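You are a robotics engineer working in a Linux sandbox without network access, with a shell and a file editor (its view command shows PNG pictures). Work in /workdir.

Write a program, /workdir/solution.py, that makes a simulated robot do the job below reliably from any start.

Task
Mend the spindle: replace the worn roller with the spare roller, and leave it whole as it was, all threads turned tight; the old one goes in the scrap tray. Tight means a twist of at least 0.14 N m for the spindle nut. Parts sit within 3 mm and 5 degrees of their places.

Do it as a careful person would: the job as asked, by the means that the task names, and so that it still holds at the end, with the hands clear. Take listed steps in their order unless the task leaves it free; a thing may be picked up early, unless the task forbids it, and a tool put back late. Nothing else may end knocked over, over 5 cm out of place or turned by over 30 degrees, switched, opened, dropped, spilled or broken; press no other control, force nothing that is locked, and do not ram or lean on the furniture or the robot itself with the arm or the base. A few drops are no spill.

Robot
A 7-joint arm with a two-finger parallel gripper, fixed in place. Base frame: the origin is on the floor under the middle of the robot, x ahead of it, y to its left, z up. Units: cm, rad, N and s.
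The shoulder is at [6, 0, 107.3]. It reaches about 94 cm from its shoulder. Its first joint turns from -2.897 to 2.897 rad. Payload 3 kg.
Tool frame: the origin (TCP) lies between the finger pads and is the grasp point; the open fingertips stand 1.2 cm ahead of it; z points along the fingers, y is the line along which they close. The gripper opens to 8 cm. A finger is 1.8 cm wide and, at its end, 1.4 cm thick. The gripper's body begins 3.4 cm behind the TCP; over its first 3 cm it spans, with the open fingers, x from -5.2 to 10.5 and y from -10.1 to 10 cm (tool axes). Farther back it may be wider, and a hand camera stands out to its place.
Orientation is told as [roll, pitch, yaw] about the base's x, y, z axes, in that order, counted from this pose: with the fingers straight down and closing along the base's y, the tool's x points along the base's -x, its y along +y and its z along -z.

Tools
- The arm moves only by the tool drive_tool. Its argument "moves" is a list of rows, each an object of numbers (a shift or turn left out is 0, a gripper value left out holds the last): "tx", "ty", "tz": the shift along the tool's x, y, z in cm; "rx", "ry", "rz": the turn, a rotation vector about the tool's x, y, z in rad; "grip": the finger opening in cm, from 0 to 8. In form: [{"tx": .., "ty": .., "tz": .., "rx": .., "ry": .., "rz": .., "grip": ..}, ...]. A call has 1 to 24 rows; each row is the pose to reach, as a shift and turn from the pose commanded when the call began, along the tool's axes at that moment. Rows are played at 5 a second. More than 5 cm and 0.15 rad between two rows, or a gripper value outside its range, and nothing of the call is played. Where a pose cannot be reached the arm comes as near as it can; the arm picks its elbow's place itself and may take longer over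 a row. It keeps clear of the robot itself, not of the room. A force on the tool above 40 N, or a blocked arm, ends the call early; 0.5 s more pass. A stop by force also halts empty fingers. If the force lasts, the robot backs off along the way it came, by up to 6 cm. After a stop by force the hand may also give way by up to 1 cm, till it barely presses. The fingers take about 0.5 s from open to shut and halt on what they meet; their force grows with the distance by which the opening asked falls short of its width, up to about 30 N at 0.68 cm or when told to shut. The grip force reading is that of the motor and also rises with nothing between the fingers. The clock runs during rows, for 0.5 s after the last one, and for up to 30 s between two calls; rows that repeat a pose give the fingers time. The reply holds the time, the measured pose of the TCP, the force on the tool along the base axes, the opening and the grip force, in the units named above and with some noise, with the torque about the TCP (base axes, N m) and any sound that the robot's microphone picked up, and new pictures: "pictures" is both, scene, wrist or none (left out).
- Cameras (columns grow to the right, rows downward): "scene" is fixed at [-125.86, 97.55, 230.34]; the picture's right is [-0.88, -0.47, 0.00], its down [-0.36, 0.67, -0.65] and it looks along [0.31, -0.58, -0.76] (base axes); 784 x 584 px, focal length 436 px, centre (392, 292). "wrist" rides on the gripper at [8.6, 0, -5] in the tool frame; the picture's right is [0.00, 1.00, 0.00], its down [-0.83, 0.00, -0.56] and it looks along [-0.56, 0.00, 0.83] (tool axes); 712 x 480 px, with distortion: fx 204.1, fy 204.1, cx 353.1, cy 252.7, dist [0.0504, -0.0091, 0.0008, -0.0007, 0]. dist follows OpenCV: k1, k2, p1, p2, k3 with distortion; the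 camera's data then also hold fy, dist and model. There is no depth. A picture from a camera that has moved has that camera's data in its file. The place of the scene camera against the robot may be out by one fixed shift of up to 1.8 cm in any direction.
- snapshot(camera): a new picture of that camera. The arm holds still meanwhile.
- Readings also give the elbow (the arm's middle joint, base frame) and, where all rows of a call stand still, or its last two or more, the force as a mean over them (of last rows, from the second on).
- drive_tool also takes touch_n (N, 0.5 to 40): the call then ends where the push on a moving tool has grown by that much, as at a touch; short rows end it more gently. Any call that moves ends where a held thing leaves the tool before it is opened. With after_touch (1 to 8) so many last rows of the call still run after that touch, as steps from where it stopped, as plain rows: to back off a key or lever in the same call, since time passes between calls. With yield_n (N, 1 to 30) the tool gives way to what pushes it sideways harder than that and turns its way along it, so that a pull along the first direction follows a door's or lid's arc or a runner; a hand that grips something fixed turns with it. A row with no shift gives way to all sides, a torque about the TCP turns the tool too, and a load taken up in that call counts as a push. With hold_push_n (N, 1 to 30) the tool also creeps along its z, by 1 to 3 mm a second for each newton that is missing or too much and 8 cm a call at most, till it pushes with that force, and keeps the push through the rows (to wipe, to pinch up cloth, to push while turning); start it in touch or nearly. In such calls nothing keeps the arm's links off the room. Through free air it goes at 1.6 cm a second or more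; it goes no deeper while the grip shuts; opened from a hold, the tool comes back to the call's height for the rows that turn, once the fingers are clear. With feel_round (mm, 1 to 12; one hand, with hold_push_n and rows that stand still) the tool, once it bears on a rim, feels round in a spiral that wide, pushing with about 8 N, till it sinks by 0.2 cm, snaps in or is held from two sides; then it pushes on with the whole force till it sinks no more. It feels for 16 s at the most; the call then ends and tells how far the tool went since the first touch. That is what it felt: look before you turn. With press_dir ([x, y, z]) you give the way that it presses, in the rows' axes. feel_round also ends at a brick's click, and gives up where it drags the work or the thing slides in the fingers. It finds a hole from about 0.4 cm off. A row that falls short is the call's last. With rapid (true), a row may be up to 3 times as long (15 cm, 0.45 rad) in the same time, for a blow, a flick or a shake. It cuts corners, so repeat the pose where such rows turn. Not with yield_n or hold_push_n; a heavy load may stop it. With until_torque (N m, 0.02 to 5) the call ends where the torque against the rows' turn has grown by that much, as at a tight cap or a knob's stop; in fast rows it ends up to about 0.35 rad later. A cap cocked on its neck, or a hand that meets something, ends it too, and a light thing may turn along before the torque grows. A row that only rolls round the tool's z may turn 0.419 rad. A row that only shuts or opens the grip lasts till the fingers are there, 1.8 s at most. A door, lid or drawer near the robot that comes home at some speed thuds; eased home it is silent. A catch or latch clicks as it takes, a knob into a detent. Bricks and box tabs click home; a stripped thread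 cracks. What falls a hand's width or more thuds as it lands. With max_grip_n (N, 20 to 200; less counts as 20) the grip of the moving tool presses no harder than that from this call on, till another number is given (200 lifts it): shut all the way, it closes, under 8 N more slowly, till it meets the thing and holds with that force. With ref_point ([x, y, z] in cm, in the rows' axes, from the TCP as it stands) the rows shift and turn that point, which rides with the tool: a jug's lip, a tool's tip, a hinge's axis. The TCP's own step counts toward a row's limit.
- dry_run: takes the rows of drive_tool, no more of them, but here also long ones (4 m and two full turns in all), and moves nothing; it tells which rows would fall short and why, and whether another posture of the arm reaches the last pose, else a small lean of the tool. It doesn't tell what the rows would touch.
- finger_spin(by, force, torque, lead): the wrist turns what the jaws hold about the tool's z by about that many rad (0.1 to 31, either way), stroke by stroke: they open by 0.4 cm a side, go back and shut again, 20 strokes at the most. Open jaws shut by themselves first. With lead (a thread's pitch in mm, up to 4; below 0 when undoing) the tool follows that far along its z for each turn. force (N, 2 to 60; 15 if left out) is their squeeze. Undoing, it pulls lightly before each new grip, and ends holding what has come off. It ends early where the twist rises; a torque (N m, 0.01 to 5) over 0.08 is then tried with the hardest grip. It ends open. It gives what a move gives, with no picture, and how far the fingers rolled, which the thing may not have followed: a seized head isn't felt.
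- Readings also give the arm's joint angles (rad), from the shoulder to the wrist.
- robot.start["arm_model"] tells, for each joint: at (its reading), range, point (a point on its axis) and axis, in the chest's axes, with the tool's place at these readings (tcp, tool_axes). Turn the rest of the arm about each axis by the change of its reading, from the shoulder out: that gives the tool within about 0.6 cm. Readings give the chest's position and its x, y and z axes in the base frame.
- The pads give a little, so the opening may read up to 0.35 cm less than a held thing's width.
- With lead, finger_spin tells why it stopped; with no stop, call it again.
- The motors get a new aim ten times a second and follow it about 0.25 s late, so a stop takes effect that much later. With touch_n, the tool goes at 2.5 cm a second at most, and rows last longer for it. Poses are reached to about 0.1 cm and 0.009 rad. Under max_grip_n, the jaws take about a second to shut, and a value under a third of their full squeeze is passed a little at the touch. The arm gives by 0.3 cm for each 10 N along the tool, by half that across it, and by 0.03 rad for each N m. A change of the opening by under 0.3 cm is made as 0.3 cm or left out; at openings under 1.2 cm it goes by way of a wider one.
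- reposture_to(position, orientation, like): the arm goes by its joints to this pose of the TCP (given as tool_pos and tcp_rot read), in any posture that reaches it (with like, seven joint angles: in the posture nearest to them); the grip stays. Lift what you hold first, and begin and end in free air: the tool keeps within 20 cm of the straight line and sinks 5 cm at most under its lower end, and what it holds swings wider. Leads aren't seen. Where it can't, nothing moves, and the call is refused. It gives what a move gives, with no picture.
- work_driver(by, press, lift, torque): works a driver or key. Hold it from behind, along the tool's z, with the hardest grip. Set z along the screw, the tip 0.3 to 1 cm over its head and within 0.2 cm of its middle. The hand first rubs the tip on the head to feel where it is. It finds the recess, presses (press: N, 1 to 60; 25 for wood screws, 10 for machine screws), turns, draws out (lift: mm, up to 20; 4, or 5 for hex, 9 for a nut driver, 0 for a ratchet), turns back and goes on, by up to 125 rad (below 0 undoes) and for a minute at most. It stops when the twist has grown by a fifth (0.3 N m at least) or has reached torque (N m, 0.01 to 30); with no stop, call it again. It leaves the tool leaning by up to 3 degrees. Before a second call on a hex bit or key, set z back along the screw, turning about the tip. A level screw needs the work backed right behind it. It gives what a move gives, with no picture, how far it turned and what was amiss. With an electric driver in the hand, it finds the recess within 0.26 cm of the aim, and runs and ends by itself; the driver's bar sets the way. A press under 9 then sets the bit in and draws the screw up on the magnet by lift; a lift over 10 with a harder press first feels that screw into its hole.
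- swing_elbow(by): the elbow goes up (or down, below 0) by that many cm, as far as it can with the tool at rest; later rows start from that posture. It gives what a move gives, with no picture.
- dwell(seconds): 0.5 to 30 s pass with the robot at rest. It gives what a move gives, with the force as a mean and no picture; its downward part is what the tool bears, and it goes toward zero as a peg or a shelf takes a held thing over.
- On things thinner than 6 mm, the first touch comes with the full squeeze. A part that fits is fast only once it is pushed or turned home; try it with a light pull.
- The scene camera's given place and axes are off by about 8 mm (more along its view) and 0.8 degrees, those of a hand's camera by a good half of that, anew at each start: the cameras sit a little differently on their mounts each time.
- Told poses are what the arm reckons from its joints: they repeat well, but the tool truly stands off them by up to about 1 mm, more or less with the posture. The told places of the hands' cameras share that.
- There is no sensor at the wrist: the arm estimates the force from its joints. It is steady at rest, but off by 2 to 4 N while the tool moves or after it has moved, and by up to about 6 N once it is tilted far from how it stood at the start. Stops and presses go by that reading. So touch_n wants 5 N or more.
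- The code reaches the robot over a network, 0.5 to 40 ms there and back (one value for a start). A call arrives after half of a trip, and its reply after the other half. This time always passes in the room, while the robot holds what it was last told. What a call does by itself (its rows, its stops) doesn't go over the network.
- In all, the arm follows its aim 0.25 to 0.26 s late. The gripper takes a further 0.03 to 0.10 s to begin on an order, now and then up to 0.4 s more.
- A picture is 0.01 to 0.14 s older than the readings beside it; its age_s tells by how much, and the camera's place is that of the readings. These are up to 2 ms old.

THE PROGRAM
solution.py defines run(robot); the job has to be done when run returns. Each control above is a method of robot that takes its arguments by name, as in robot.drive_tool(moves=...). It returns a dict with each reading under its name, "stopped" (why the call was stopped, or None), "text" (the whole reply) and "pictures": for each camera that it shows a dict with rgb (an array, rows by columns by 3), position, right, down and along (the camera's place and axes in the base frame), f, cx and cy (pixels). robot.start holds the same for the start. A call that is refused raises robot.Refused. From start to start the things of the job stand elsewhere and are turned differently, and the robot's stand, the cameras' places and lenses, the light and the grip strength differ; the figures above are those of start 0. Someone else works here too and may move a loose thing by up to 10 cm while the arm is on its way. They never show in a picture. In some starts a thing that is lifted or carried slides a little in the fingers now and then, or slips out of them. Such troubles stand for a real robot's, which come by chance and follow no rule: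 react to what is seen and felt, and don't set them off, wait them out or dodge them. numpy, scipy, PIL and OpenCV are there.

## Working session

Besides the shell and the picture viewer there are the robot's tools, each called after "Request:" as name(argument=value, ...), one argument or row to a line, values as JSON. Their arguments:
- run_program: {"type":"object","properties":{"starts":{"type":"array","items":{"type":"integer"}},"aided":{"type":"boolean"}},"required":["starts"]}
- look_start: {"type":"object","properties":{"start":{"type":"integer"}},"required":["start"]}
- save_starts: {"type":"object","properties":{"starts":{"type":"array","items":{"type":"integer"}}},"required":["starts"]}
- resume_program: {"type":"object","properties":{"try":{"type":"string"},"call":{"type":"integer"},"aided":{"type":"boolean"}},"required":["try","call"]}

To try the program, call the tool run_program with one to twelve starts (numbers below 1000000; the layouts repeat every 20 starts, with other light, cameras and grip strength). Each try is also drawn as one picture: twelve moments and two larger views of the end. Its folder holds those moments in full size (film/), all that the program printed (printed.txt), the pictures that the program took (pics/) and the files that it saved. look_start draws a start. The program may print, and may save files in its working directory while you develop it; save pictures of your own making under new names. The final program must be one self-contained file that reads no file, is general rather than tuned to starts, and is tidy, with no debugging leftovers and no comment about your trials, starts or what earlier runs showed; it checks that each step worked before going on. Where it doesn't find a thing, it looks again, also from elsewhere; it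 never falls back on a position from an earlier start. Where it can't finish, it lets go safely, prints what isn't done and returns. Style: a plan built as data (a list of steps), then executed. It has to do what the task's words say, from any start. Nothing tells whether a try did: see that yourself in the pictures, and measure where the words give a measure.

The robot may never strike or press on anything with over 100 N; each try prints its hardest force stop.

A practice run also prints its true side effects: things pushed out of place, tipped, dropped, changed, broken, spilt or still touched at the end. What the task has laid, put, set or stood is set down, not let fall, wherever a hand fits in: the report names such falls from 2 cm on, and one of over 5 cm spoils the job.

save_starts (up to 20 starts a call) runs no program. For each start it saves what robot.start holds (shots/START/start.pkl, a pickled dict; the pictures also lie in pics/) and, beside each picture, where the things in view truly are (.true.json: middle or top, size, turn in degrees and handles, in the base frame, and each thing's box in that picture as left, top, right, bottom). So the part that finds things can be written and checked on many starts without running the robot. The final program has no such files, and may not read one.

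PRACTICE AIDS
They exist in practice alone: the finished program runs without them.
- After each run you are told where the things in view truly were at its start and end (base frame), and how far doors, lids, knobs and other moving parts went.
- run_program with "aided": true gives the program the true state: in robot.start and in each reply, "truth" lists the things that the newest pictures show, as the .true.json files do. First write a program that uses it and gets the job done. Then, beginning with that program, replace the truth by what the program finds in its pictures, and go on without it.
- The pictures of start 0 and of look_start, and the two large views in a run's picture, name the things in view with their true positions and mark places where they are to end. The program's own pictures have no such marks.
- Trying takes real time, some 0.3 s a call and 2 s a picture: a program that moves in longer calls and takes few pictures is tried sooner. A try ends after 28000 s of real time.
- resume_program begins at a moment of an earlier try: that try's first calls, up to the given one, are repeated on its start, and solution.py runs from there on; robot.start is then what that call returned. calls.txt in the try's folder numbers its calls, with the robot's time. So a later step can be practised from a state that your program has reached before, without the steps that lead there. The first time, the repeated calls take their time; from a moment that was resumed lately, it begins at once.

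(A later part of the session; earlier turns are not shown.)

```bash
cd /workdir; cat dev/d_find.py dev/e_scene.py
```

```text
def brightness(colour):
    return colour.mean(-1)


def warmth(colour):
    return (colour[..., 0] + colour[..., 1]) / 2 - colour[..., 2]


def redness(colour):
    return colour[..., 0] - (colour[..., 1] + colour[..., 2]) / 2


def spindle_score(view, tops):
    """How much the picture looks like the whole spindle, with its nut's top at these points."""
    near = (view.pos - tops) * [1, 1, 0]
    near /= np.linalg.norm(near, axis=1, keepdims=True) + 1e-6
    side = np.cross(UP, near)
    places = np.array([(0.9, 0, -0.3), (1.6, 0, -5.5), (1.6, 0, -10.2), (1.6, 0, -14.7), (3.2, 0, -19.3),
                       (0, 3.2, -5.3), (0, -3.2, -5.3), (0, 3.2, 0), (0, -3.2, 0)])
    points = tops[:, None] + places[:, :1] * near[:, None] + places[:, 1:2] * side[:, None] + places[:, 2:] * UP
    pixels = view.project(points)
    nut, upper, worn, lower, plate, left, right, *beside = view.sample(view.log, pixels).swapaxes(0, 1)
    cues = [(warmth(nut) - np.maximum(*map(warmth, beside))) / 0.4,
            (np.minimum(brightness(left), brightness(right)) - brightness(upper)) / 0.4,
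            brightness(worn - upper) / 0.4, brightness(worn - lower) / 0.4,
            (plate[:, 2] - plate[:, 0] - worn[:, 2] + worn[:, 0]) / 0.25]
    cues = np.tanh(cues)
    seen = view.inside(pixels[:, :5]).all(1) & ~view.hidden(points[:, :5]).any(1)
    return seen * ((cues.mean(0) + cues.min(0)) / 2 - 0.25)


def find_spindle(views, shoulder):
    """The likeliest place of the nut's top, and the number of pictures that agree on it."""
    tops = grid(span(90, 0.8), span(90, 0.8), [0.0])
    tops = tops[(apart(tops, 0 * UP) > 35) & (apart(tops, 0 * UP) < 90)] + level(shoulder, 0)

    def score(points):
        return sum(spindle_score(view, points) for view in views)

    found = []
    for z in np.arange(78, 106, 1.5):
        scores = score(tops + z * UP)
        found.append((scores.max(), tops[np.argmax(scores)] + z * UP))
    found.sort(key=lambda item: -item[0])
    top, _ = max((climb(score, top, np.eye(3), 1.5, 0.3, 0.3) for _, top in found[:5]), key=lambda item: item[1])
    return top, sum(spindle_score(view, top[None])[0] > 0.25 for view in views)


def calibrate(views, top, reach):
    """The camera's true mount and the nut's top, from the nut's outline in several pictures."""
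    nut, mount = SHAPES["nut"], views[0].mount
    for window, loss in ((reach, "soft_l1"), (0.3, "cauchy")):
        marks = []
        for view in views:
            view.set_mount(mount)
            across = np.linalg.svd((top - view.pos)[None])[2][1:]
            foot, score = climb(lambda feet: edge_score(view, nut, feet), top - nut.height * UP,
                                across, window, 0.07, 0.005)
            if score > 0.25 and view.inside(view.project(foot), 30):
                marks.append((view, view.project(foot + nut.height * UP)))

        def misses(guess):
            for view in views:
                view.set_mount(guess[:6])
            seen = [(view.project(guess[6:]) - pixel) / 0.4 for view, pixel in marks]
            return np.concatenate([*seen, guess[:3] / 0.6, guess[3:6] / 0.012, (guess[6:] - top) / 5])

        fit = least_squares(misses, np.r_[mount, top], loss=loss, x_scale=[1] * 3 + [0.05] * 3 + [1] * 3)
        mount, top = fit.x[:6], fit.x[6:]
    agreeing = np.linalg.norm(misses(fit.x)[:-9].reshape(-1, 2), axis=1) < 4
    return mount, top, int(agreeing.sum())


def agreed_slopes(views, points):
    """The colour gradients that the pictures agree on, for a grid of points in one plane."""
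    slopes = []
    for view in views:
        pixels = view.project(points)
        seen = view.inside(pixels) & ~view.hidden(points)
        image = np.where(seen[..., None], view.sample(view.log, pixels), np.nan)
        slopes.append(np.stack(np.gradient(ndimage.gaussian_filter(image, (1, 1, 0)), axis=(0, 1)), -1))
    slopes = np.ma.masked_invalid(slopes)
    return np.ma.median(slopes, axis=0).filled(0) * (slopes.count(axis=0) >= 3)


def find_leaning(views, centre, offsets, slopes, bearing):
    """The plane (a point, its normal) of the leaflet that leans behind the spindle.

    Its foot is a straight edge on the bench, and the pictures agree on the print that rises from it.
    """
    angles, distances = bearing + span(1.3, 0.015), np.arange(6, 34, 0.5)
    lengths = []
    for angle in angles:
        across, along = np.linalg.norm(slopes @ turn(UP * angle)[:2, :2], axis=-2).T
        lengths.append(np.histogram(offsets @ compass(angle), distances,
                                    weights=np.tanh(np.maximum(across - 3 * along, 0) / 0.03))[0])
    lengths = np.array(lengths)
    peaks = np.argwhere(lengths == ndimage.maximum_filter(lengths, (21, 9)))
    planes = []
    for i, j in sorted(peaks, key=lambda peak: -lengths[tuple(peak)])[:6]:
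        foot, along = centre + distances[j] * compass(angles[i]), compass(angles[i] + np.pi / 2)
        up = np.cos(LEAFLET_LEAN) * compass(angles[i]) + np.sin(LEAFLET_LEAN) * UP
        points = foot + span(30, 0.4)[:, None, None] * along + np.arange(6, 22, 0.4)[:, None] * up
        planes.append((lengths[i, j] * np.mean(agreed_slopes(views, points) ** 2), foot, np.cross(up, along)))
    return max(planes, key=lambda plane: plane[0])[1:]


def tray_score(view, poses, bench):
    """How well a red box at these poses (x, y, 10 * yaw) covers the red in a picture."""
    edge = np.linspace(-0.8, 0.8, 6)
    ring = np.concatenate([grid(edge, [-1, 1]), grid([-1, 1], edge)]) * TRAY[:2]
    outward = np.concatenate([grid(0 * edge, [-1, 1]), grid([-1, 1], 0 * edge)])
    local = np.array([[np.column_stack([ring + outward * (gap - inset), np.full(len(ring), bench + z)])
                       for inset, z in ((0.0, TRAY[2]), (0.4, 0.0))] for gap in (-0.4, 0.4)])
    points = np.einsum("nij,abcj->nabci", turn(poses[:, 2:] / 10 * UP), local)
    points[..., :2] += poses[:, None, None, None, :2]
    pixels = view.project(points)
    red = np.clip((redness(view.sample(view.log, pixels) - view.grey) - 0.15) / 0.3, 0, 1)
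    red = np.where(view.inside(pixels) & ~view.hidden(points), red, 0.5)
    return red[:, 0].min(1).mean(1) - red[:, 1].min(1).mean(1)


def find_tray(views, centre, reach):
    """The middle of the tray's base, its yaw, and how well it fits."""
    spots = centre + grid(span(reach, 1.0), span(reach, 1.0), [1.5])
    disc = grid(span(3.6, 1.8), span(3.6, 1.8), [0.0])
    red = 0
    for view in views:
        points = spots[:, None] + disc
        seen = view.inside(view.project(points)) & ~view.hidden(points)
        red = red + np.sum(seen * (redness(view.colour(points) - view.grey) > 0.3), 1)
    spot = spots[np.argmax(ndimage.uniform_filter(red.reshape(2 * round(reach) + 1, -1).astype(float), 3))]
    pose, score = climb(lambda poses: np.mean([tray_score(view, poses, centre[2]) for view in views], 0),
                        np.r_[spot[:2], 0.0], np.eye(3), (2.4, 2.4, 16), 0.6, 0.1)
    return level(pose, centre[2]), pose[2] / 10, score


def colour_score(view, shape, feet, axis=UP):
    """Whether a part at these places has its proper colour: from -1 for no to 1 for yes."""
    middle = feet + axis * shape.height / 2
    ring = np.array([compass(angle) for angle in np.arange(12) * np.pi / 6])
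    body = view.colour(middle[:, None] + ring * 0.8 * min(shape.radius, 0.55 * shape.height + 0.4))
    around = view.colour(middle[:, None] + ring * (shape.radius + shape.height / 2 + 0.8))
    colour = np.median(body, 1) - np.median(around, 1)
    warm, dark = np.tanh((warmth(colour) - 0.15) / 0.1), np.tanh((-brightness(colour) - 0.25) / 0.2)
    return {"brass": warm, "bronze": warm, "black": np.minimum(dark, -warm), "pale": -warm}[shape.colour]


def part_score(views, shape, feet, axis=UP):
    return np.mean([edge_score(view, shape, feet, axis) + 0.1 * colour_score(view, shape, feet, axis)
                    for view in views], 0)


# ----------------------------------------------------------------------------------- the bench

@dataclass(frozen=True)
class Place:
    """Where a part is: "spindle", "bench", "tray", "hand" (then in the tool frame) or "lost"."""
    site: str
    foot: np.ndarray
    axis: np.ndarray
    heading: float = None

    @property
    def upright(self):
        return self.axis[2] > 0.9


def hand_points(opening):
    """Points that fill the fingers, the palm, the camera and the wrist, in the tool frame."""
    half = opening / 2
    boxes = [[(-1, 1), (half, half + 1.5), (-1, 1.2)], [(-1, 1), (half, half + 2.8), (-3.4, -1)],
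             [(-2.1, 2.1), (0, 10.1), (-4.4, -3.4)], [(-5.2, 3.2), (0, 10.1), (-10, -4.45)],
             [(6.5, 11), (0, 10), (-9, -5)], [(-5.5, 8), (0, 5.5), (-26, -9)]]
    points = np.vstack([grid(*[np.linspace(a, b, int((b - a) / 1.8) + 2) for a, b in box]) for box in boxes])
    return np.vstack([points, points * [1, -1, 1]])


class Scene:
    """What is known of the bench and of the things on it."""

    def __init__(self, views, top, bearing):
        self.top = top
        self.base = top + BENCH * UP
        self.parts = {name: Place("spindle", top + seat * UP, UP) for name, seat in SEATS.items()}
        self.parts["spare roller"] = Place("lost", self.base, UP)
        offsets = grid(span(36, 0.25), span(36, 0.25), [0.0])
        square = (round(len(offsets) ** 0.5),) * 2
        slopes = agreed_slopes(views, (self.base + offsets).reshape(*square, 3))
        self.leaflet = find_leaning(views, self.base, offsets, slopes.reshape(-1, 3, 2), bearing)
        plain = ndimage.distance_transform_edt(np.sqrt(np.sum(slopes ** 2, axis=(2, 3))) < 0.045) * 0.25
        self.spots = (self.base + offsets).reshape(*square, 3)[::6, ::6].reshape(-1, 3)
        self.plain = plain[::6, ::6].ravel()
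        self.tray = self.tray_yaw = None

    def past_tray(self, points):
        """How far the points are outside the tray's rim, seen from above; negative inside."""
        if self.tray is None:
            return np.full(points.shape[:-1], np.inf)
        return np.max(np.abs((points - self.tray) @ turn(UP * self.tray_yaw))[..., :2] - TRAY[:2], axis=-1)

    def before_leaflet(self, points):
        return (points - self.leaflet[0]) @ self.leaflet[1]

    def loose(self, but):
        return [(name, place.foot + place.axis * SHAPES[name].height / 2) for name, place in self.parts.items()
                if name != but and place.site in ("bench", "tray")]

    def gap(self, points, but):
        """The least distance from the points to anything on the bench but one part."""
        solids = [(apart(points, self.base) - radius, height) for radius, height in STAND]
        solids.append((self.before_leaflet(points), LEAFLET_HEIGHT))
        solids.append((np.abs(self.past_tray(points) + 0.3) - 0.3, TRAY[2]))
        solids += [(apart(points, middle) - SHAPES[name].radius, 2 * (middle[2] - self.base[2]))
                   for name, middle in self.loose(but)]
        return min(np.maximum(aside, points[:, 2] - self.base[2] - height).min() for aside, height in solids)

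    def in_sight(self, view, points):
        """Whether a picture shows these points, with neither hand nor spindle in the way."""
        sight = view.pos - points
        reach = np.minimum((self.top[2] - points[..., 2]) / sight[..., 2], 1.0)
        share = np.sum((self.top - points)[..., :2] * sight[..., :2], -1) / (apart(sight, 0 * UP) ** 2 + 1e-9)
        past = apart(points + np.clip(share, 0, reach)[..., None] * sight, self.top) > 2.0
        return past & view.inside(view.project(points), 10) & ~view.hidden(points)

    def floor(self, points):
        """These points, brought down to the bench or the tray's floor."""
        return points * [1, 1, 0] + (self.base[2] + TRAY_FLOOR * (self.past_tray(points) < 0))[..., None] * UP

    def site_at(self, point):
        return "tray" if self.past_tray(point) < 0 else "bench"

    def spot_tray(self, views, centre, reach):
        tray, yaw, score = find_tray(views, centre, reach)
        if score > 0.3:
            self.tray, self.tray_yaw = tray, yaw
        return score > 0.3

    def spot_part(self, name, views, centre, reach, axes, shunned=()):
        """The best match for a loose part within reach of a point, as (score, place)."""
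        shape = SHAPES[name]
        spots = self.floor(centre + grid(span(reach, 0.2), span(reach, 0.2), [0.0]))
        busy = np.zeros(len(spots))
        for view in views:
            middles = spots + UP * shape.height * 0.7
            edges = np.linalg.norm([view.sample(slope, view.project(middles)) for slope in view.slope], axis=(0, 2))
            edges = np.minimum(edges, 0.15).reshape(round(len(spots) ** 0.5), -1)
            busy += ndimage.gaussian_filter(edges, 4).ravel() * self.in_sight(view, middles)
        busy *= (self.before_leaflet(spots) > 0) & (apart(spots, self.base) > 3.5) \
            & (np.abs(self.past_tray(spots)) > 0.8)
        for point in [middle for _, middle in self.loose(name)] + list(shunned):
            busy *= apart(spots, point) > 1.8
        best = np.argsort(-busy)[:10000]
        spots = spots[best[busy[best] > 0]]
        if not len(spots):
            return 0.0, None
        found = []
        for axis in axes:
            feet = spots if axis[2] else spots + shape.radius * UP - axis * shape.height / 2
            scores = np.concatenate([part_score(views, shape, feet[i:i + 2500], axis)
                                     for i in range(0, len(feet), 2500)])
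            foot, score = climb(lambda feet: part_score(views, shape, feet, axis),
                                feet[np.argmax(scores)], FLAT, 0.3, 0.1)
            found.append((score, Place(self.site_at(foot), foot, axis)))
        return max(found, key=lambda item: item[0])

    def parking(self, name):
        """Free spots on the bench, each with a cost: near the spindle but well apart from all else."""
        spots = self.spots
        tall = SHAPES[name].height > 2
        distance = apart(spots, self.base)
        rooms = [(self.plain, 2.0, 4.0), (self.past_tray(spots), 4.0, 8.0 if tall else 6.0),
                 (self.before_leaflet(spots), 3.0, 5.0), (distance, 8.5, 11.0)]
        rooms += [(apart(spots, middle), 5.0, 14.0 if tall and other == "spare roller" else
                   9.0 if SHAPES[other].height > 2 or tall else 7.0) for other, middle in self.loose(name)]
        cost = 0.3 * distance + sum(np.maximum(wanted - room, 0) for room, _, wanted in rooms)
        free = np.all([room > least for room, least, _ in rooms], axis=0) & (distance < 22)
        return list(zip(cost[free], spots[free]))
```

```bash
cd /workdir; cat dev/f_job.py
```

```text
# ------------------------------------------------------------------------------------- the job

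WORK_HEADING = -1.05  # the hand's heading at the spindle, less the spindle's bearing
TOUCH, BUMP = 8.0, 14.0
SEEN = 0.3
# Heading less bearing, tilt, and place (ahead, left, up) from the nut's top.
FAR_VIEWS = [(-3.14, 0.0, (2, 0, 12)), (-1.9, 0.3, (-2, -5, 11))]
NEAR_VIEWS = [(-4.5, 0.0, (0, 0, 4)), (-3.4, 0.0, (-4, 5, 3.5)), (-2.3, 0.0, (0, -6, 3.5)),
              (-1.05, 0.0, (0, 0, 3)), (-0.5, 0.6, (-3, 6, 5)), (-1.6, SLANT, (-4, -5, 4)),
              (-1.05, SLANT, (-2, 0, 3.5)), (-1.05, 0.6, (-6, 0, 12))]
LYING = [compass(angle) for angle in np.arange(12) * np.pi / 12]


class Guess:
    """The odds of where, beside the place aimed at, a held part's bore lines up with the shaft."""

    def __init__(self):
        self.shifts = grid(span(0.6, 0.02), span(0.6, 0.02), [0.0])
        self.odds = (1 + (apart(self.shifts, 0 * UP) / 0.12) ** 2) ** -2.0

    def best(self):
        return self.shifts[np.argmax(ndimage.gaussian_filter(self.odds.reshape(61, 61), 2))]

    def missed(self, shift, least, most):
        """Takes in a try that was off by between `least` and `most`."""
        off = apart(self.shifts, shift)
        self.odds *= np.clip(0.5 + np.minimum(off - least, most - off) / 0.06, 0.04, 1)


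class Job:
    def __init__(self, robot):
        self.robot = robot
        self.arm = Arm(robot)
        self.chain = self.arm.chain
        eye, axes = told_pose(robot.start["pictures"]["wrist"])
        self.tool = ((self.arm.pos - eye) @ axes, axes.T @ self.arm.rot)
        self.mount = np.zeros(6)
        self.scene = None
        self.heading = 0.0
        self.held = None
        self.held_tilt = 0.0
        self.shunned = []
        self.nut_tight = False

    def look(self):
        picture = self.robot.snapshot(camera="wrist")["pictures"]["wrist"]
        return View(picture, self.mount, self.tool, self.arm.opening)

    # Getting to know the bench

    def sweep(self):
        """Looks round until three pictures agree on where the spindle stands."""
        shoulder, views = self.chain.shoulder, []

        def look_toward(bearing):
            self.arm.reposture(shoulder + 48 * compass(bearing) + 9 * UP, attitude(bearing + np.pi, -0.15))
            views.append(self.look())
            return find_spindle(views[-5:], shoulder)

        ahead = self.chain.bearing(self.arm.pos)
        for aside in (0.0, 0.45, -0.45, 0.9, -0.9, 1.35, -1.35):
            top, count = look_toward(ahead + aside)
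            for beside in (0.0, 0.3, -0.3):
                if 0 < count < 3:
                    top, count = look_toward(self.chain.bearing(top) + beside)
            if count >= 3:
                return [view for view in views if spindle_score(view, top[None])[0] > 0.2], top
        raise Trouble("the spindle was not found")

    def survey(self):
        """Finds the spindle, trues the camera on its nut and maps the bench."""
        views, top = self.sweep()
        self.mount, top, _ = calibrate(views, top, 2.0)
        for stage in (FAR_VIEWS, NEAR_VIEWS):
            for heading, tilt, offset in stage:
                heading += self.chain.bearing(top)
                go = self.arm.reposture if stage is FAR_VIEWS else self.arm.move
                pos, rot = top + turn(UP * heading) @ offset, attitude(heading, tilt)
                if self.chain.solve(pos, rot, margin=0.05) is not None:
                    go(pos, rot)
                    views.append(self.look())
            self.mount, top, count = calibrate(views, top, 1.3)
            note('calibrated', top, count, len(views), self.mount)
            if count < 0.6 * len(views):
                raise Trouble("the pictures do not agree on the spindle's nut")
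        self.heading = self.chain.bearing(top) + WORK_HEADING
        self.scene = Scene(views, self.feel_nut(top), self.chain.bearing(top))
        self.scene.spot_tray(views[-2:], self.scene.base, 32)
        score, place = self.scene.spot_part("spare roller", views[-3:], self.scene.base, 32, [UP])
        note('spare', score, place and place.foot, 'tray', self.scene.tray)
        if score > 0.5 * SEEN:
            self.scene.parts["spare roller"] = place

    def feel_nut(self, top):
        """Takes the height of the nut's top from a touch with the shut fingers."""
        arm = self.arm
        arm.reposture(top + 10 * UP, attitude(self.heading))
        arm.move(top + 1.9 * UP, grip=0.0)
        if not arm.set_height(top[2] + 0.5, step=0.1, touch=TOUCH):
            raise Trouble("the nut is not where it was seen")
        felt = level(top, arm.pos[2] - pad_point(0)[2])
        note('felt', felt, top)
        arm.set_height(top[2] + 4)
        return top

    # Getting about

    def cruise_height(self, rot):
        hang = -(rot @ self.scene.parts[self.held].foot)[2] if self.held else 2.5
        return self.scene.top[2] + 1.4 + hang

    def rise(self):
        height = self.cruise_height(self.arm.aim_rot)
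        if self.arm.pos[2] < height - 0.5:
            self.arm.set_height(height, step=1.2 if self.held else 3.0)

    def travel(self, pos, rot, grip=None):
        """Goes over the spindle's top to the point above `pos`."""
        arm = self.arm
        self.rise()
        above = level(pos, self.cruise_height(rot))
        joints = self.chain.solve(above, rot, margin=0.05)
        if not self.held and joints is not None and abs(arm.joints[2]) > 0.25:
            arm.set_height(above[2] + 6)
            arm.reposture(above + 6 * UP, rot)
        arm.move(above, rot, step=2.0 if self.held else 3.0, grip=grip)

    def descend(self, pos, step=1.0):
        if self.arm.move(pos, step=step, touch=BUMP):
            raise Trouble("something is in the way")

    def choose(self, name, options, tilt, offset, opening):
        """The best of (cost, point, heading): the tool goes where `offset` (tool frame) is at the point."""
        hand, best = hand_points(opening), (np.inf, None, None)
        for cost, point, heading in sorted(options, key=lambda option: option[0]):
            if cost >= best[0]:
                break
            rot = attitude(heading, tilt)
            pos = point - rot @ offset
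            room = self.scene.gap(pos + hand @ rot.T, name)
            if room < 0.5 or cost + 3 * max(2.5 - room, 0) >= best[0]:
                continue
            joints = self.chain.solve(pos, rot)
            if joints is None or self.chain.solve(level(pos, self.scene.top[2] + 4.5), rot) is None:
                continue
            links = self.chain.forward(joints)[2]
            forearm = np.vstack([np.linspace(links[3], links[5], 12), np.linspace(links[5], links[6], 4)])
            room = min(room, self.scene.gap(forearm, name) - 7.0)
            if room > 0.5 and cost + 3 * max(2.5 - room, 0) < best[0]:
                best = (cost + 3 * max(2.5 - room, 0), pos, rot)
        note('choose', name, best[0], best[1], best[1] is not None and self.chain.wound(*best[1:]))
        return best[1:]

    def headings(self, point):
        """Headings at a point, each with a cost for turning away from the one used at the spindle."""
        return [(0.8 * abs(wound - WORK_HEADING), self.chain.bearing(point) + wound)
                for wound in np.arange(-5.25, 0.2, 0.21)]

    # Keeping track of things

    def refresh(self, view):
        """Follows the tray and the parts on the bench, which somebody may have moved."""
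        scene = self.scene
        if scene.tray is not None and scene.in_sight(view, scene.tray):
            scene.spot_tray([view], scene.tray, 14)
        for name, middle in scene.loose(None):
            place = scene.parts[name]
            around = middle + grid([-1.5, 1.5], [-1.5, 1.5], [0.0])
            if place.site == "bench" and place.upright and scene.in_sight(view, around).all() \
                    and self.refit(name, view, 0.6)[0] < 0.8 * SEEN:
                score, place = scene.spot_part(name, [view], middle, 12, [UP])
                note('missing', name, score, place and place.foot)
                if score > 1.2 * SEEN:
                    scene.parts[name] = place

    def refit(self, name, view, reach):
        """A part's outline fitted anew near its known place, as (score, place)."""
        place, shape, fits = self.scene.parts[name], SHAPES[name], []
        for angle in [0.0] if place.upright else span(0.3, 0.05):
            axis = turn(UP * angle) @ place.axis
            foot, score = climb(lambda feet: part_score([view], shape, feet, axis), place.foot, FLAT, reach, 0.08)
            fits.append((score, replace(place, foot=foot, axis=axis)))
        note('refit', name, max(f[0] for f in fits), max(fits, key=lambda fit: fit[0])[1].foot - place.foot)
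        return max(fits, key=lambda fit: fit[0])

    def vantages(self, first):
        """Pictures from above: over one point, and then from places all round the spindle."""
        base = self.scene.base
        ring = [base + radius * compass(self.heading + angle + radius / 8)
                for radius in (12, 22) for angle in np.arange(4) * np.pi / 2]
        for point in [first] + ring:
            for heading, tilt in ((WORK_HEADING, 0.6), (-np.pi, 0.0)):
                rot = attitude(self.chain.bearing(point) + heading, tilt)
                pos = level(point, self.scene.top[2] + 5) - 4 * compass(heading_of(rot))
                if self.scene.gap(pos + hand_points(8) @ rot.T, None) > 2 and self.chain.solve(pos, rot) is not None:
                    self.travel(pos, rot, grip=8.0)
                    yield self.look()
                    break

    def search(self, name):
        """Looks for a part: on the spindle, and standing or lying on the bench."""
        scene, last = self.scene, self.scene.parts[name].foot
        if apart(last, scene.top) < 3 and last[2] > scene.base[2] + 4 and self.seen_on_spindle(name):
            return
        for view in self.vantages(last):
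            self.refresh(view)
            score, place = scene.spot_part(name, [view], scene.base, 34, [UP] + LYING, self.shunned)
            note('search', name, score, place and place.foot, place and place.axis)
            if score > SEEN:
                scene.parts[name] = place
                return
        raise Trouble(f"the {name} was not found")

    def seen_on_spindle(self, name):
        """Looks along the shaft for a part, from its seat up to the shaft's end."""
        scene, shape = self.scene, SHAPES[name]
        rot = attitude(self.heading)
        self.travel(scene.top + 1.0 * compass(self.heading), rot, grip=6.0)
        view = self.look()
        seat = scene.top + SEATS[name] * UP
        perches = [seat, scene.top + SHAFT_SHOULDER * UP, scene.top + SHAFT_END * UP]
        fits = [climb(lambda feet: part_score([view], shape, feet), perch, FLAT, reach, 0.05)
                for perch, reach in zip(perches, (0.15, 0.2, 0.4))]
        foot, score = max(fits, key=lambda fit: fit[1])
        note('on spindle', name, [f[1] for f in fits], foot - seat)
        if score > SEEN:
            scene.parts[name] = Place("spindle", foot if foot[2] > seat[2] + 0.3 else seat, UP)
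        return score > SEEN

    # Taking hold

    def close_on(self, name, tilt):
        """Shuts the fingers on a part and notes how it sits in them."""
        arm, place = self.arm, self.scene.parts[name]
        arm.fingers(0.0)
        note('closed', name, arm.opening, arm.reply['grasp_force'], arm.reply['wrist_force'], arm.joints)
        if abs(arm.opening - (2 * SHAPES[name].radius - 0.08)) > 0.35:
            arm.fingers(min(2 * SHAPES[name].radius + 2, 8.0))
            self.scene.parts[name] = replace(place, site="lost")
            raise Trouble(f"the fingers missed the {name}")
        self.held, self.held_tilt, arm.held_width = name, tilt, arm.opening
        self.scene.parts[name] = Place("hand", (place.foot - arm.pos) @ arm.rot, place.axis @ arm.rot,
                                       heading_of(arm.rot))

    def take_off(self, name):
        """Takes a part off the spindle; the nut is unscrewed."""
        arm, place = self.arm, self.scene.parts[name]
        tilt, lift = GRIPS[name]
        rot = attitude(self.heading, tilt)
        pos = place.foot + lift * UP - rot @ pad_point(tilt)
        self.travel(pos, rot, grip=2 * SHAPES[name].radius + 2)
        self.refresh(self.look())
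        self.descend(pos + 0.6 * UP)
        arm.settle(pos, rot)
        self.close_on(name, tilt)
        if name == "nut":
            self.unscrew()
        if arm.set_height(self.cruise_height(arm.aim_rot), step=0.5, touch=20.0):
            raise Trouble(f"the {name} sticks on the shaft")

    def unscrew(self):
        arm, hold = self.arm, self.scene.parts["nut"]
        for _ in range(6):
            text = arm.call("finger_spin", by=-20.0, lead=-PITCH, force=30.0)
            note('unscrew', arm.pos, arm.opening, arm.reply['stopped'])
            if "come off" in text:
                return
        self.held = None
        self.scene.parts["nut"] = Place("spindle", level(self.scene.top, arm.pos[2] - hold.foot[2]), UP)
        raise Trouble("the nut does not come off")

    def plan_pick(self, name):
        """The tool's pose and the tilt for setting down: as the spindle needs it, if there is room."""
        place, shape = self.scene.parts[name], SHAPES[name]
        opening = 2 * shape.radius + 2
        if place.upright:
            grips = [GRIPS[name], (0.0, max(shape.height - 2, 0.25))]
            for tilt, lift in grips:
                options = [(cost + 1, place.foot + lift * UP, heading) for cost, heading in self.headings(place.foot)]
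                if place.heading is not None:
                    options.append((-5, place.foot + lift * UP, place.heading))
                pos, rot = self.choose(name, options, tilt, pad_point(tilt), opening)
                if pos is not None:
                    return pos, rot, tilt
        else:
            middle = place.foot + place.axis * shape.height / 2
            along = np.arctan2(place.axis[1], place.axis[0])
            for tilt in (-0.45, -0.2):
                offset = np.array([0.0, 0.0, min(shape.radius - 0.7, 0.8)]) * 0 + [0.0, 0.0, max(1.75 - shape.radius, 0.0)]
                pos, rot = self.choose(name, [(0, middle, along), (0, middle, along + np.pi)], tilt, offset, opening)
                if pos is not None:
                    return pos, rot, 0.87
        raise Trouble(f"there is no room to grip the {name}")

    def pick(self, name):
        """Takes a part from the bench, after a look from high up and one from close by."""
        arm, scene = self.arm, self.scene
        opening = 2 * SHAPES[name].radius + 2
        pos, rot, _ = self.plan_pick(name)
        self.travel(pos, rot, grip=opening)
        self.refresh(self.look())
        planned, rot, tilt = self.plan_pick(name)
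        if apart(planned, pos) > 0.5 or np.abs(rot - arm.aim_rot).max() > 0.05:
            self.travel(planned, rot)
        self.descend(planned + (1.2 + SHAPES[name].height) * UP, step=2.0)
        before = scene.parts[name]
        score, place = self.refit(name, self.look(), 1.2)
        if score < SEEN:
            scene.parts[name] = replace(before, site="lost")
            self.shunned.append(before.foot)
            return
        rot = turn(turn_vector(Rotation.align_vectors([place.axis], [before.axis])[0].as_matrix())) @ rot
        pos = planned + place.foot - before.foot
        scene.parts[name] = place if place.axis @ compass(heading_of(rot)) > -0.5 else \
            replace(place, foot=place.foot + place.axis * SHAPES[name].height, axis=-place.axis)
        arm.move(level(pos, arm.aim_pos[2]), rot)
        self.descend(pos + 0.4 * UP, step=0.5)
        arm.settle(pos, rot)
        self.close_on(name, tilt)
        self.check_hold()
        self.rise()

    def check_hold(self):
        """Fits the held part's outline, to learn where exactly it sits between the fingers."""
        arm, name = self.arm, self.held
        hold, view = self.scene.parts[name], self.look()
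        axis = view.tool_rot @ hold.axis
        foot, score = climb(lambda feet: edge_score(view, SHAPES[name], feet, axis),
                            view.tool_pos + view.tool_rot @ hold.foot, FLAT, 0.5, 0.04, 0.005)
        self.scene.parts[name] = replace(hold, foot=(foot - view.tool_pos) @ view.tool_rot)
        note('hold', name, score, self.scene.parts[name].foot - hold.foot, self.scene.parts[name].foot)
        return score

    # Letting go

    def release(self, place):
        name, self.held = self.held, None
        self.scene.parts[name] = place
        self.arm.fingers(2 * SHAPES[name].radius + 1.4)
        return name

    def set_down(self, pos, rot):
        """Lowers the held part until it touches, lets go, and looks whether it stands there."""
        arm, scene, hold = self.arm, self.scene, self.scene.parts[self.held]
        self.descend(pos + 1.2 * UP, step=2.0)
        if not arm.set_height(pos[2] - 0.8, step=0.15, touch=TOUCH):
            raise Trouble("there is nothing to set the part on")
        note('set down', self.held, arm.pos - pos, arm.reply['wrist_force'])
        foot = scene.floor(arm.pos + arm.rot @ hold.foot)
        name = self.release(Place(scene.site_at(foot), foot, UP, heading_of(rot)))
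        arm.set_height(arm.pos[2] + 1.2 + SHAPES[name].height, step=1.5)
        score, place = self.refit(name, self.look(), 1.2)
        scene.parts[name] = place if score > SEEN else replace(place, site="lost")

    def park(self):
        name = self.held
        options = [(cost + more, spot, heading) for cost, spot in self.scene.parking(name)
                   for more, heading in self.headings(spot)]
        pos, rot = self.choose(name, options, self.held_tilt, self.scene.parts[name].foot, 2 * SHAPES[name].radius + 2)
        if pos is None:
            raise Trouble(f"there is no room for the {name}")
        self.travel(pos, rot)
        self.check_hold()
        self.set_down(pos, rot)

    def scrap(self):
        scene, name, pos = self.scene, self.held, None
        for height in (0, 0, 11, 11, 11):
            if scene.tray is None:
                raise Trouble("the tray was not found")
            before = pos
            options = [(cost + apart(shift, 0 * UP), scene.floor(scene.tray + shift), heading)
                       for cost, heading in self.headings(scene.tray) for shift in grid(*[[-1.5, 0, 1.5]] * 2, [0])]
            pos, rot = self.choose(name, options, 0.64, scene.parts[name].foot, 2 * SHAPES[name].radius + 1.4)
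            if pos is None:
                raise Trouble("there is no room over the tray")
            if before is None or apart(before, pos) > 1.0:
                self.travel(pos, rot)
            elif height:
                break
            else:
                self.descend(pos + 8 * UP, step=2.0)
            self.refresh(self.look())
        self.set_down(pos, rot)

    def over_shaft(self, height, shift=0.0):
        """The tool's place that has the held part's foot on the shaft's axis, at a height from the top."""
        return self.scene.top + height * UP + shift - self.arm.aim_rot @ self.scene.parts[self.held].foot

    def foot_height(self):
        return (self.arm.pos + self.arm.rot @ self.scene.parts[self.held].foot - self.scene.top)[2]

    def peck(self, rot, shift, start, end, step):
        """Lowers the held part beside the shaft's axis; gives the shift it had and the height of a touch."""
        arm = self.arm
        if self.foot_height() < start - 0.1:
            arm.set_height(self.over_shaft(start)[2])
        arm.settle(self.over_shaft(start, shift), rot, within=0.025)
        shift = (arm.pos - self.over_shaft(start)) * [1, 1, 0]
        touched = arm.set_height(self.over_shaft(end)[2], step=step, touch=TOUCH)
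        note('peck', self.held, shift, touched, self.foot_height(), arm.reply['wrist_force'], arm.joints[2])
        return shift, self.foot_height() if touched else None

    def thread_on(self, rot):
        """Feels the held part over the shaft's end and past its shoulder."""
        guess, start = Guess(), SHAFT_END + 0.5
        for _ in range(24):
            shift, height = self.peck(rot, guess.best(), start, SHAFT_SHOULDER - 0.7, 0.15)
            if height is None:
                return
            guess.missed(shift, *((0.15, np.inf) if height > SHAFT_END - 0.5 else (0.055, 0.25)))
            start = height + 0.3
        raise Trouble(f"the {self.held} does not go onto the shaft")

    def fit(self):
        """Slides the held part down the shaft onto its seat; the nut is screwed on."""
        arm, name = self.arm, self.held
        rot = attitude(self.heading, self.held_tilt)
        self.travel(self.scene.top - rot @ self.scene.parts[name].foot, rot)
        self.check_hold()
        if name == "nut":
            return self.screw_on(rot)
        self.thread_on(rot)
        seat = self.over_shaft(SEATS[name])[2]
        if self.foot_height() > SEATS[name] + 0.7:
            arm.set_height(seat + 0.6, step=0.5, touch=BUMP)
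        arm.set_height(seat - 0.6, step=0.15, touch=TOUCH)
        note('seated', name, self.foot_height() - SEATS[name], arm.reply['wrist_force'])
        if self.foot_height() > SEATS[name] + 1.0:
            raise Trouble(f"the {name} sticks on the shaft")
        self.release(Place("spindle", self.scene.top + SEATS[name] * UP, UP))
        if not self.seen_on_spindle(name):
            self.scene.parts[name] = replace(self.scene.parts[name], site="lost")

    def centre_nut(self, rot):
        """Feels for the place where the nut sinks onto the chamfer, well below the shaft's flat end."""
        guess, start = Guess(), SHAFT_END + 0.5
        _, flat = self.peck(rot, 0.45 * rot[:, 1], start, SHAFT_END - 0.9, 0.1)
        for _ in range(16 if flat is not None else 0):
            shift, height = self.peck(rot, guess.best(), flat + 0.25, flat - 0.9, 0.1)
            if height is not None and height < flat - 0.19:
                return
            guess.missed(shift, *((0.07, 0.22) if height is not None and height < flat - 0.06 else (0.14, np.inf)))
        raise Trouble("the nut does not find the shaft's end")

    def start_nut(self, rot):
        """Gives the nut its first turn without letting go, and tells by a light pull whether it caught."""
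        arm = self.arm
        self.centre_nut(rot)
        axis = arm.pos + arm.rot @ self.scene.parts["nut"].foot
        arm_pos, arm_rot = arm.pos - 0.12 * UP, arm.rot
        path = [(axis + turn(-UP * angle) @ (arm_pos - axis) - UP * angle * PITCH / (20 * np.pi),
                 turn(-UP * angle) @ arm_rot) for angle in np.arange(33) * 0.13]
        arm.play(path[:17])
        arm.play(path[17:])
        low = arm.pos[2]
        note('first turn', self.foot_height(), arm.reply['wrist_force'], arm.reply['wrist_torque'], arm.joints)
        caught = arm.set_height(low + 0.8, step=0.08, touch=6.0) and arm.pos[2] < low + 0.3
        note('pull', caught, arm.pos[2] - low, arm.reply['wrist_force'])
        if caught:
            arm.set_height(low)
        return caught

    def screw_on(self, rot):
        arm, scene = self.arm, self.scene
        if not self.start_nut(rot):
            raise Trouble("the nut does not catch the thread")
        self.release(Place("spindle", scene.top + self.foot_height() * UP, UP))
        tcp = scene.parts["nut"].foot + (GRIPS["nut"][1] + pad_point(0)[2]) * UP
        arm.settle(tcp, rot)
        for torque in (0.28, 0.28, 0.28, 0.2, 0.2):
            text = arm.call("finger_spin", by=20.0, lead=PITCH, force=30.0, torque=torque)
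            foot = scene.parts["nut"].foot + (arm.pos[2] - tcp[2]) * UP
            note('screw', foot - scene.top, arm.reply['stopped'], arm.reply.get('fingers rolled'))
            if "nothing" in (arm.reply["stopped"] or ""):
                break
            if "twist" in (arm.reply["stopped"] or ""):
                self.nut_tight = True
                break
        if not self.seen_on_spindle("nut"):
            scene.parts["nut"] = replace(scene.parts["nut"], site="lost")

    # The steps of the plan

    def bring(self, name, site):
        """Brings a part to a site from wherever it is, and again if it gets lost on the way."""
        scene, last = self.scene, None
        self.shunned = []
        for _ in range(24):
            place = scene.parts[name]
            try:
                if place.site == "lost":
                    self.search(name)
                elif place.site == site and self.settled(name):
                    return
                elif place.site == "spindle":
                    self.take_off(name)
                elif place.site != "hand":
                    self.pick(name)
                elif site == "tray":
                    self.scrap()
                elif site == "spindle" and self.held_tilt == GRIPS[name][0]:
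                    self.fit()
                else:
                    self.park()
            except Slipped as trouble:
                last = trouble
                note('SLIP', name, self.arm.pos)
                self.release(Place("lost", self.arm.pos + self.arm.rot @ scene.parts[name].foot, UP))
            except Trouble as trouble:
                note('TROUBLE', name, trouble)
                if str(trouble) == str(last):
                    raise
                last = trouble
                self.rise()
        raise Trouble(f"the {name} did not get to the {site}")

    def settled(self, name):
        place = self.scene.parts[name]
        if place.site == "spindle":
            return place.foot[2] < self.scene.top[2] + SEATS[name] + 0.3 and (name != "nut" or self.nut_tight)
        return place.upright or place.site == "tray"

    def withdraw(self):
        self.rise()
        self.arm.set_height(self.scene.top[2] + 12)


PLAN = [
    ("survey the bench", Job.survey, ()),
    ("unscrew the nut", Job.bring, ("nut", "bench")),
    ("take off the bush", Job.bring, ("bush", "bench")),
    ("take off the collar", Job.bring, ("collar", "bench")),
    ("take off the upper roller", Job.bring, ("upper roller", "bench")),
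    ("take off the spacer", Job.bring, ("spacer", "bench")),
    ("put the worn roller in the tray", Job.bring, ("worn roller", "tray")),
    ("fit the spare roller", Job.bring, ("spare roller", "spindle")),
    ("put back the spacer", Job.bring, ("spacer", "spindle")),
    ("put back the upper roller", Job.bring, ("upper roller", "spindle")),
    ("put back the collar", Job.bring, ("collar", "spindle")),
    ("put back the bush", Job.bring, ("bush", "spindle")),
    ("screw the nut tight", Job.bring, ("nut", "spindle")),
    ("take the hand away", Job.withdraw, ()),
]


def run(robot):
    job = Job(robot)
    for index, (words, action, arguments) in enumerate(PLAN):
        try:
            action(job, *arguments)
        except (Trouble, robot.Refused) as trouble:
            print(f"Stopped: {trouble}. Not done:", "; ".join(step[0] for step in PLAN[index:]))
            return
    print("The spindle is mended.")
```

```bash
cd /workdir; cat dev/z_debug.py dev/util.py; ls runs
```

```text
# ---- development only
import pickle, traceback, time
LOG=[]; NOTES=open('notes.txt','w'); JOB=[None]; CALLS=[0]
def _fmt(x):
    if isinstance(x,(float,np.floating)): return f'{x:.3f}'
    if isinstance(x,(np.ndarray,list)) and len(x) and isinstance(x[0],(float,np.floating)): return '['+' '.join(f'{v:.2f}' for v in x)+']'
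    return str(x)
def note(*a):
    t=JOB[0].arm.reply['time'] if JOB[0] else 0
    NOTES.write(f'c{CALLS[0]} p{len(LOG)-1} t{t:.0f} '+' '.join(map(_fmt,a))+'\n'); NOTES.flush()
def _look(self):
    o=self.robot.snapshot(camera='wrist'); CALLS[0]+=1; picture=o['pictures']['wrist']; p=dict(picture); p['rgb']=cv2.imencode('.png',p['rgb'])[1]
    LOG.append(dict(tag=traceback.extract_stack()[-2].name,pic=p,pos=self.arm.pos,rot=self.arm.rot,joints=self.arm.joints,opening=self.arm.opening,truth=o.get('truth'),mount=self.mount,tool=self.tool,held=self.held,
        parts=self.scene and {k:(v.site,v.foot,v.axis) for k,v in self.scene.parts.items()},top=self.scene and self.scene.top, tray=self.scene and (self.scene.tray,self.scene.tray_yaw),leaflet=self.scene and self.scene.leaflet))
    return View(picture,self.mount,self.tool,self.arm.opening)
Job.look=_look
_init=Job.__init__
def _i(self,robot): _init(self,robot); JOB[0]=self
Job.__init__=_i
_call=Arm.call
def _c(self,control,**k):
    t=_call(self,control,**k); CALLS[0]+=1
    if 'heard' in t or 'sound' in t or (self.reply['stopped'] and 'as much as was asked' not in self.reply['stopped']): note('EVENT',control,self.reply['stopped'],self.pos,[l for l in t.split('\n') if 'heard' in l or 'sound' in l])
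    return t
Arm.call=_c
_run=run
def run(robot):
    try: _run(robot)
    finally: pickle.dump(dict(log=LOG,start={k:v for k,v in robot.start.items() if k!='pictures'}),open('log.pkl','wb'))
import pickle,glob,sys,json,time
np.set_printoptions(suppress=True,precision=3,linewidth=200)
def mkview(e,mount=np.zeros(6)):
    p=dict(e['pic']); p['rgb']=cv2.imdecode(p['rgb'],-1); a,b=told_pose(p); return View(p,mount,e.get('tool') or ((e['pos']-a)@b,b.T@e['rot']),e['opening'])
def load(d): return pickle.load(open(d+'/log.pkl','rb'))
def crop(v,P,half=40,size=160,pts=None,text=None):
    c=v.project(np.array(P)); s=size/(2*half)
    M=np.array([[s,0,size/2-s*c[0]],[0,s,size/2-s*c[1]]])
    im=cv2.warpAffine(v.rgb[:,:,::-1].astype(np.uint8),M,(size,size),flags=cv2.INTER_CUBIC)
    if pts is not None:
        for q in (v.project(pts).reshape(-1,2)-c)*s+size/2:
            x,y=np.round(q).astype(int)
            if 0<=x<size and 0<=y<size: im[y,x]=(0,255,0)
    if text: cv2.putText(im,text,(2,11),0,0.38,(0,255,255),1)
    return im
def sheet(ims,cols,path='/tmp/m.png'):
    ims=list(ims)
    while len(ims)%cols: ims.append(np.zeros_like(ims[0]))
    cv2.imwrite(path,np.vstack([np.hstack(ims[i:i+cols]) for i in range(0,len(ims),cols)]))
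def note(*a): pass
NAMES={'nut':'spindle nut','bush':'bronze bush','collar':'steel collar','upper roller':'rubber roller','spacer':'nylon spacer','worn roller':'worn roller','spare roller':'spare roller'}
def true_of(e,name,near):
    c=[t for t in e['truth'] or [] if t['name']==NAMES[name] and 'centre' in t]
    return min(c,key=lambda t:np.linalg.norm(np.array(t['centre'])-near)) if c else None
def overlay(v,shape,foot,axis,half=50,size=260,text=None):
    P=outline(v,shape,foot[None],axis)[0][0]; h=v.hidden(P); c=foot+axis*shape.height*0.6
    im=crop(v,c,half,size,None,text); s=size/(2*half)
    for q,hh in zip((v.project(P)-v.project(c))*s+size/2,h):
        cv2.circle(im,tuple(np.round(q).astype(int).tolist()),1,(0,0,255) if hh else (0,255,0),-1)
    return im
def mkscene(e):
    s=Scene.__new__(Scene); s.top=e['top']; s.base=s.top+BENCH*UP; s.tray,s.tray_yaw=e['tray']; s.leaflet=e['leaflet']
    s.parts={k:Place(*v) for k,v in e['parts'].items()}; return s
002_start0
003_start0
004_start0
005_start0
006_start0
007_start0
008_start0
009_start0
010_start0
010_start11
010_start13
010_start15
010_start16
010_start2
010_start4
010_start6
010_start7
010_start9
011_start0
012_start0
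013_start0
014_start1
014_start2
014_start3
014_start4
015_start1
016_start1
```

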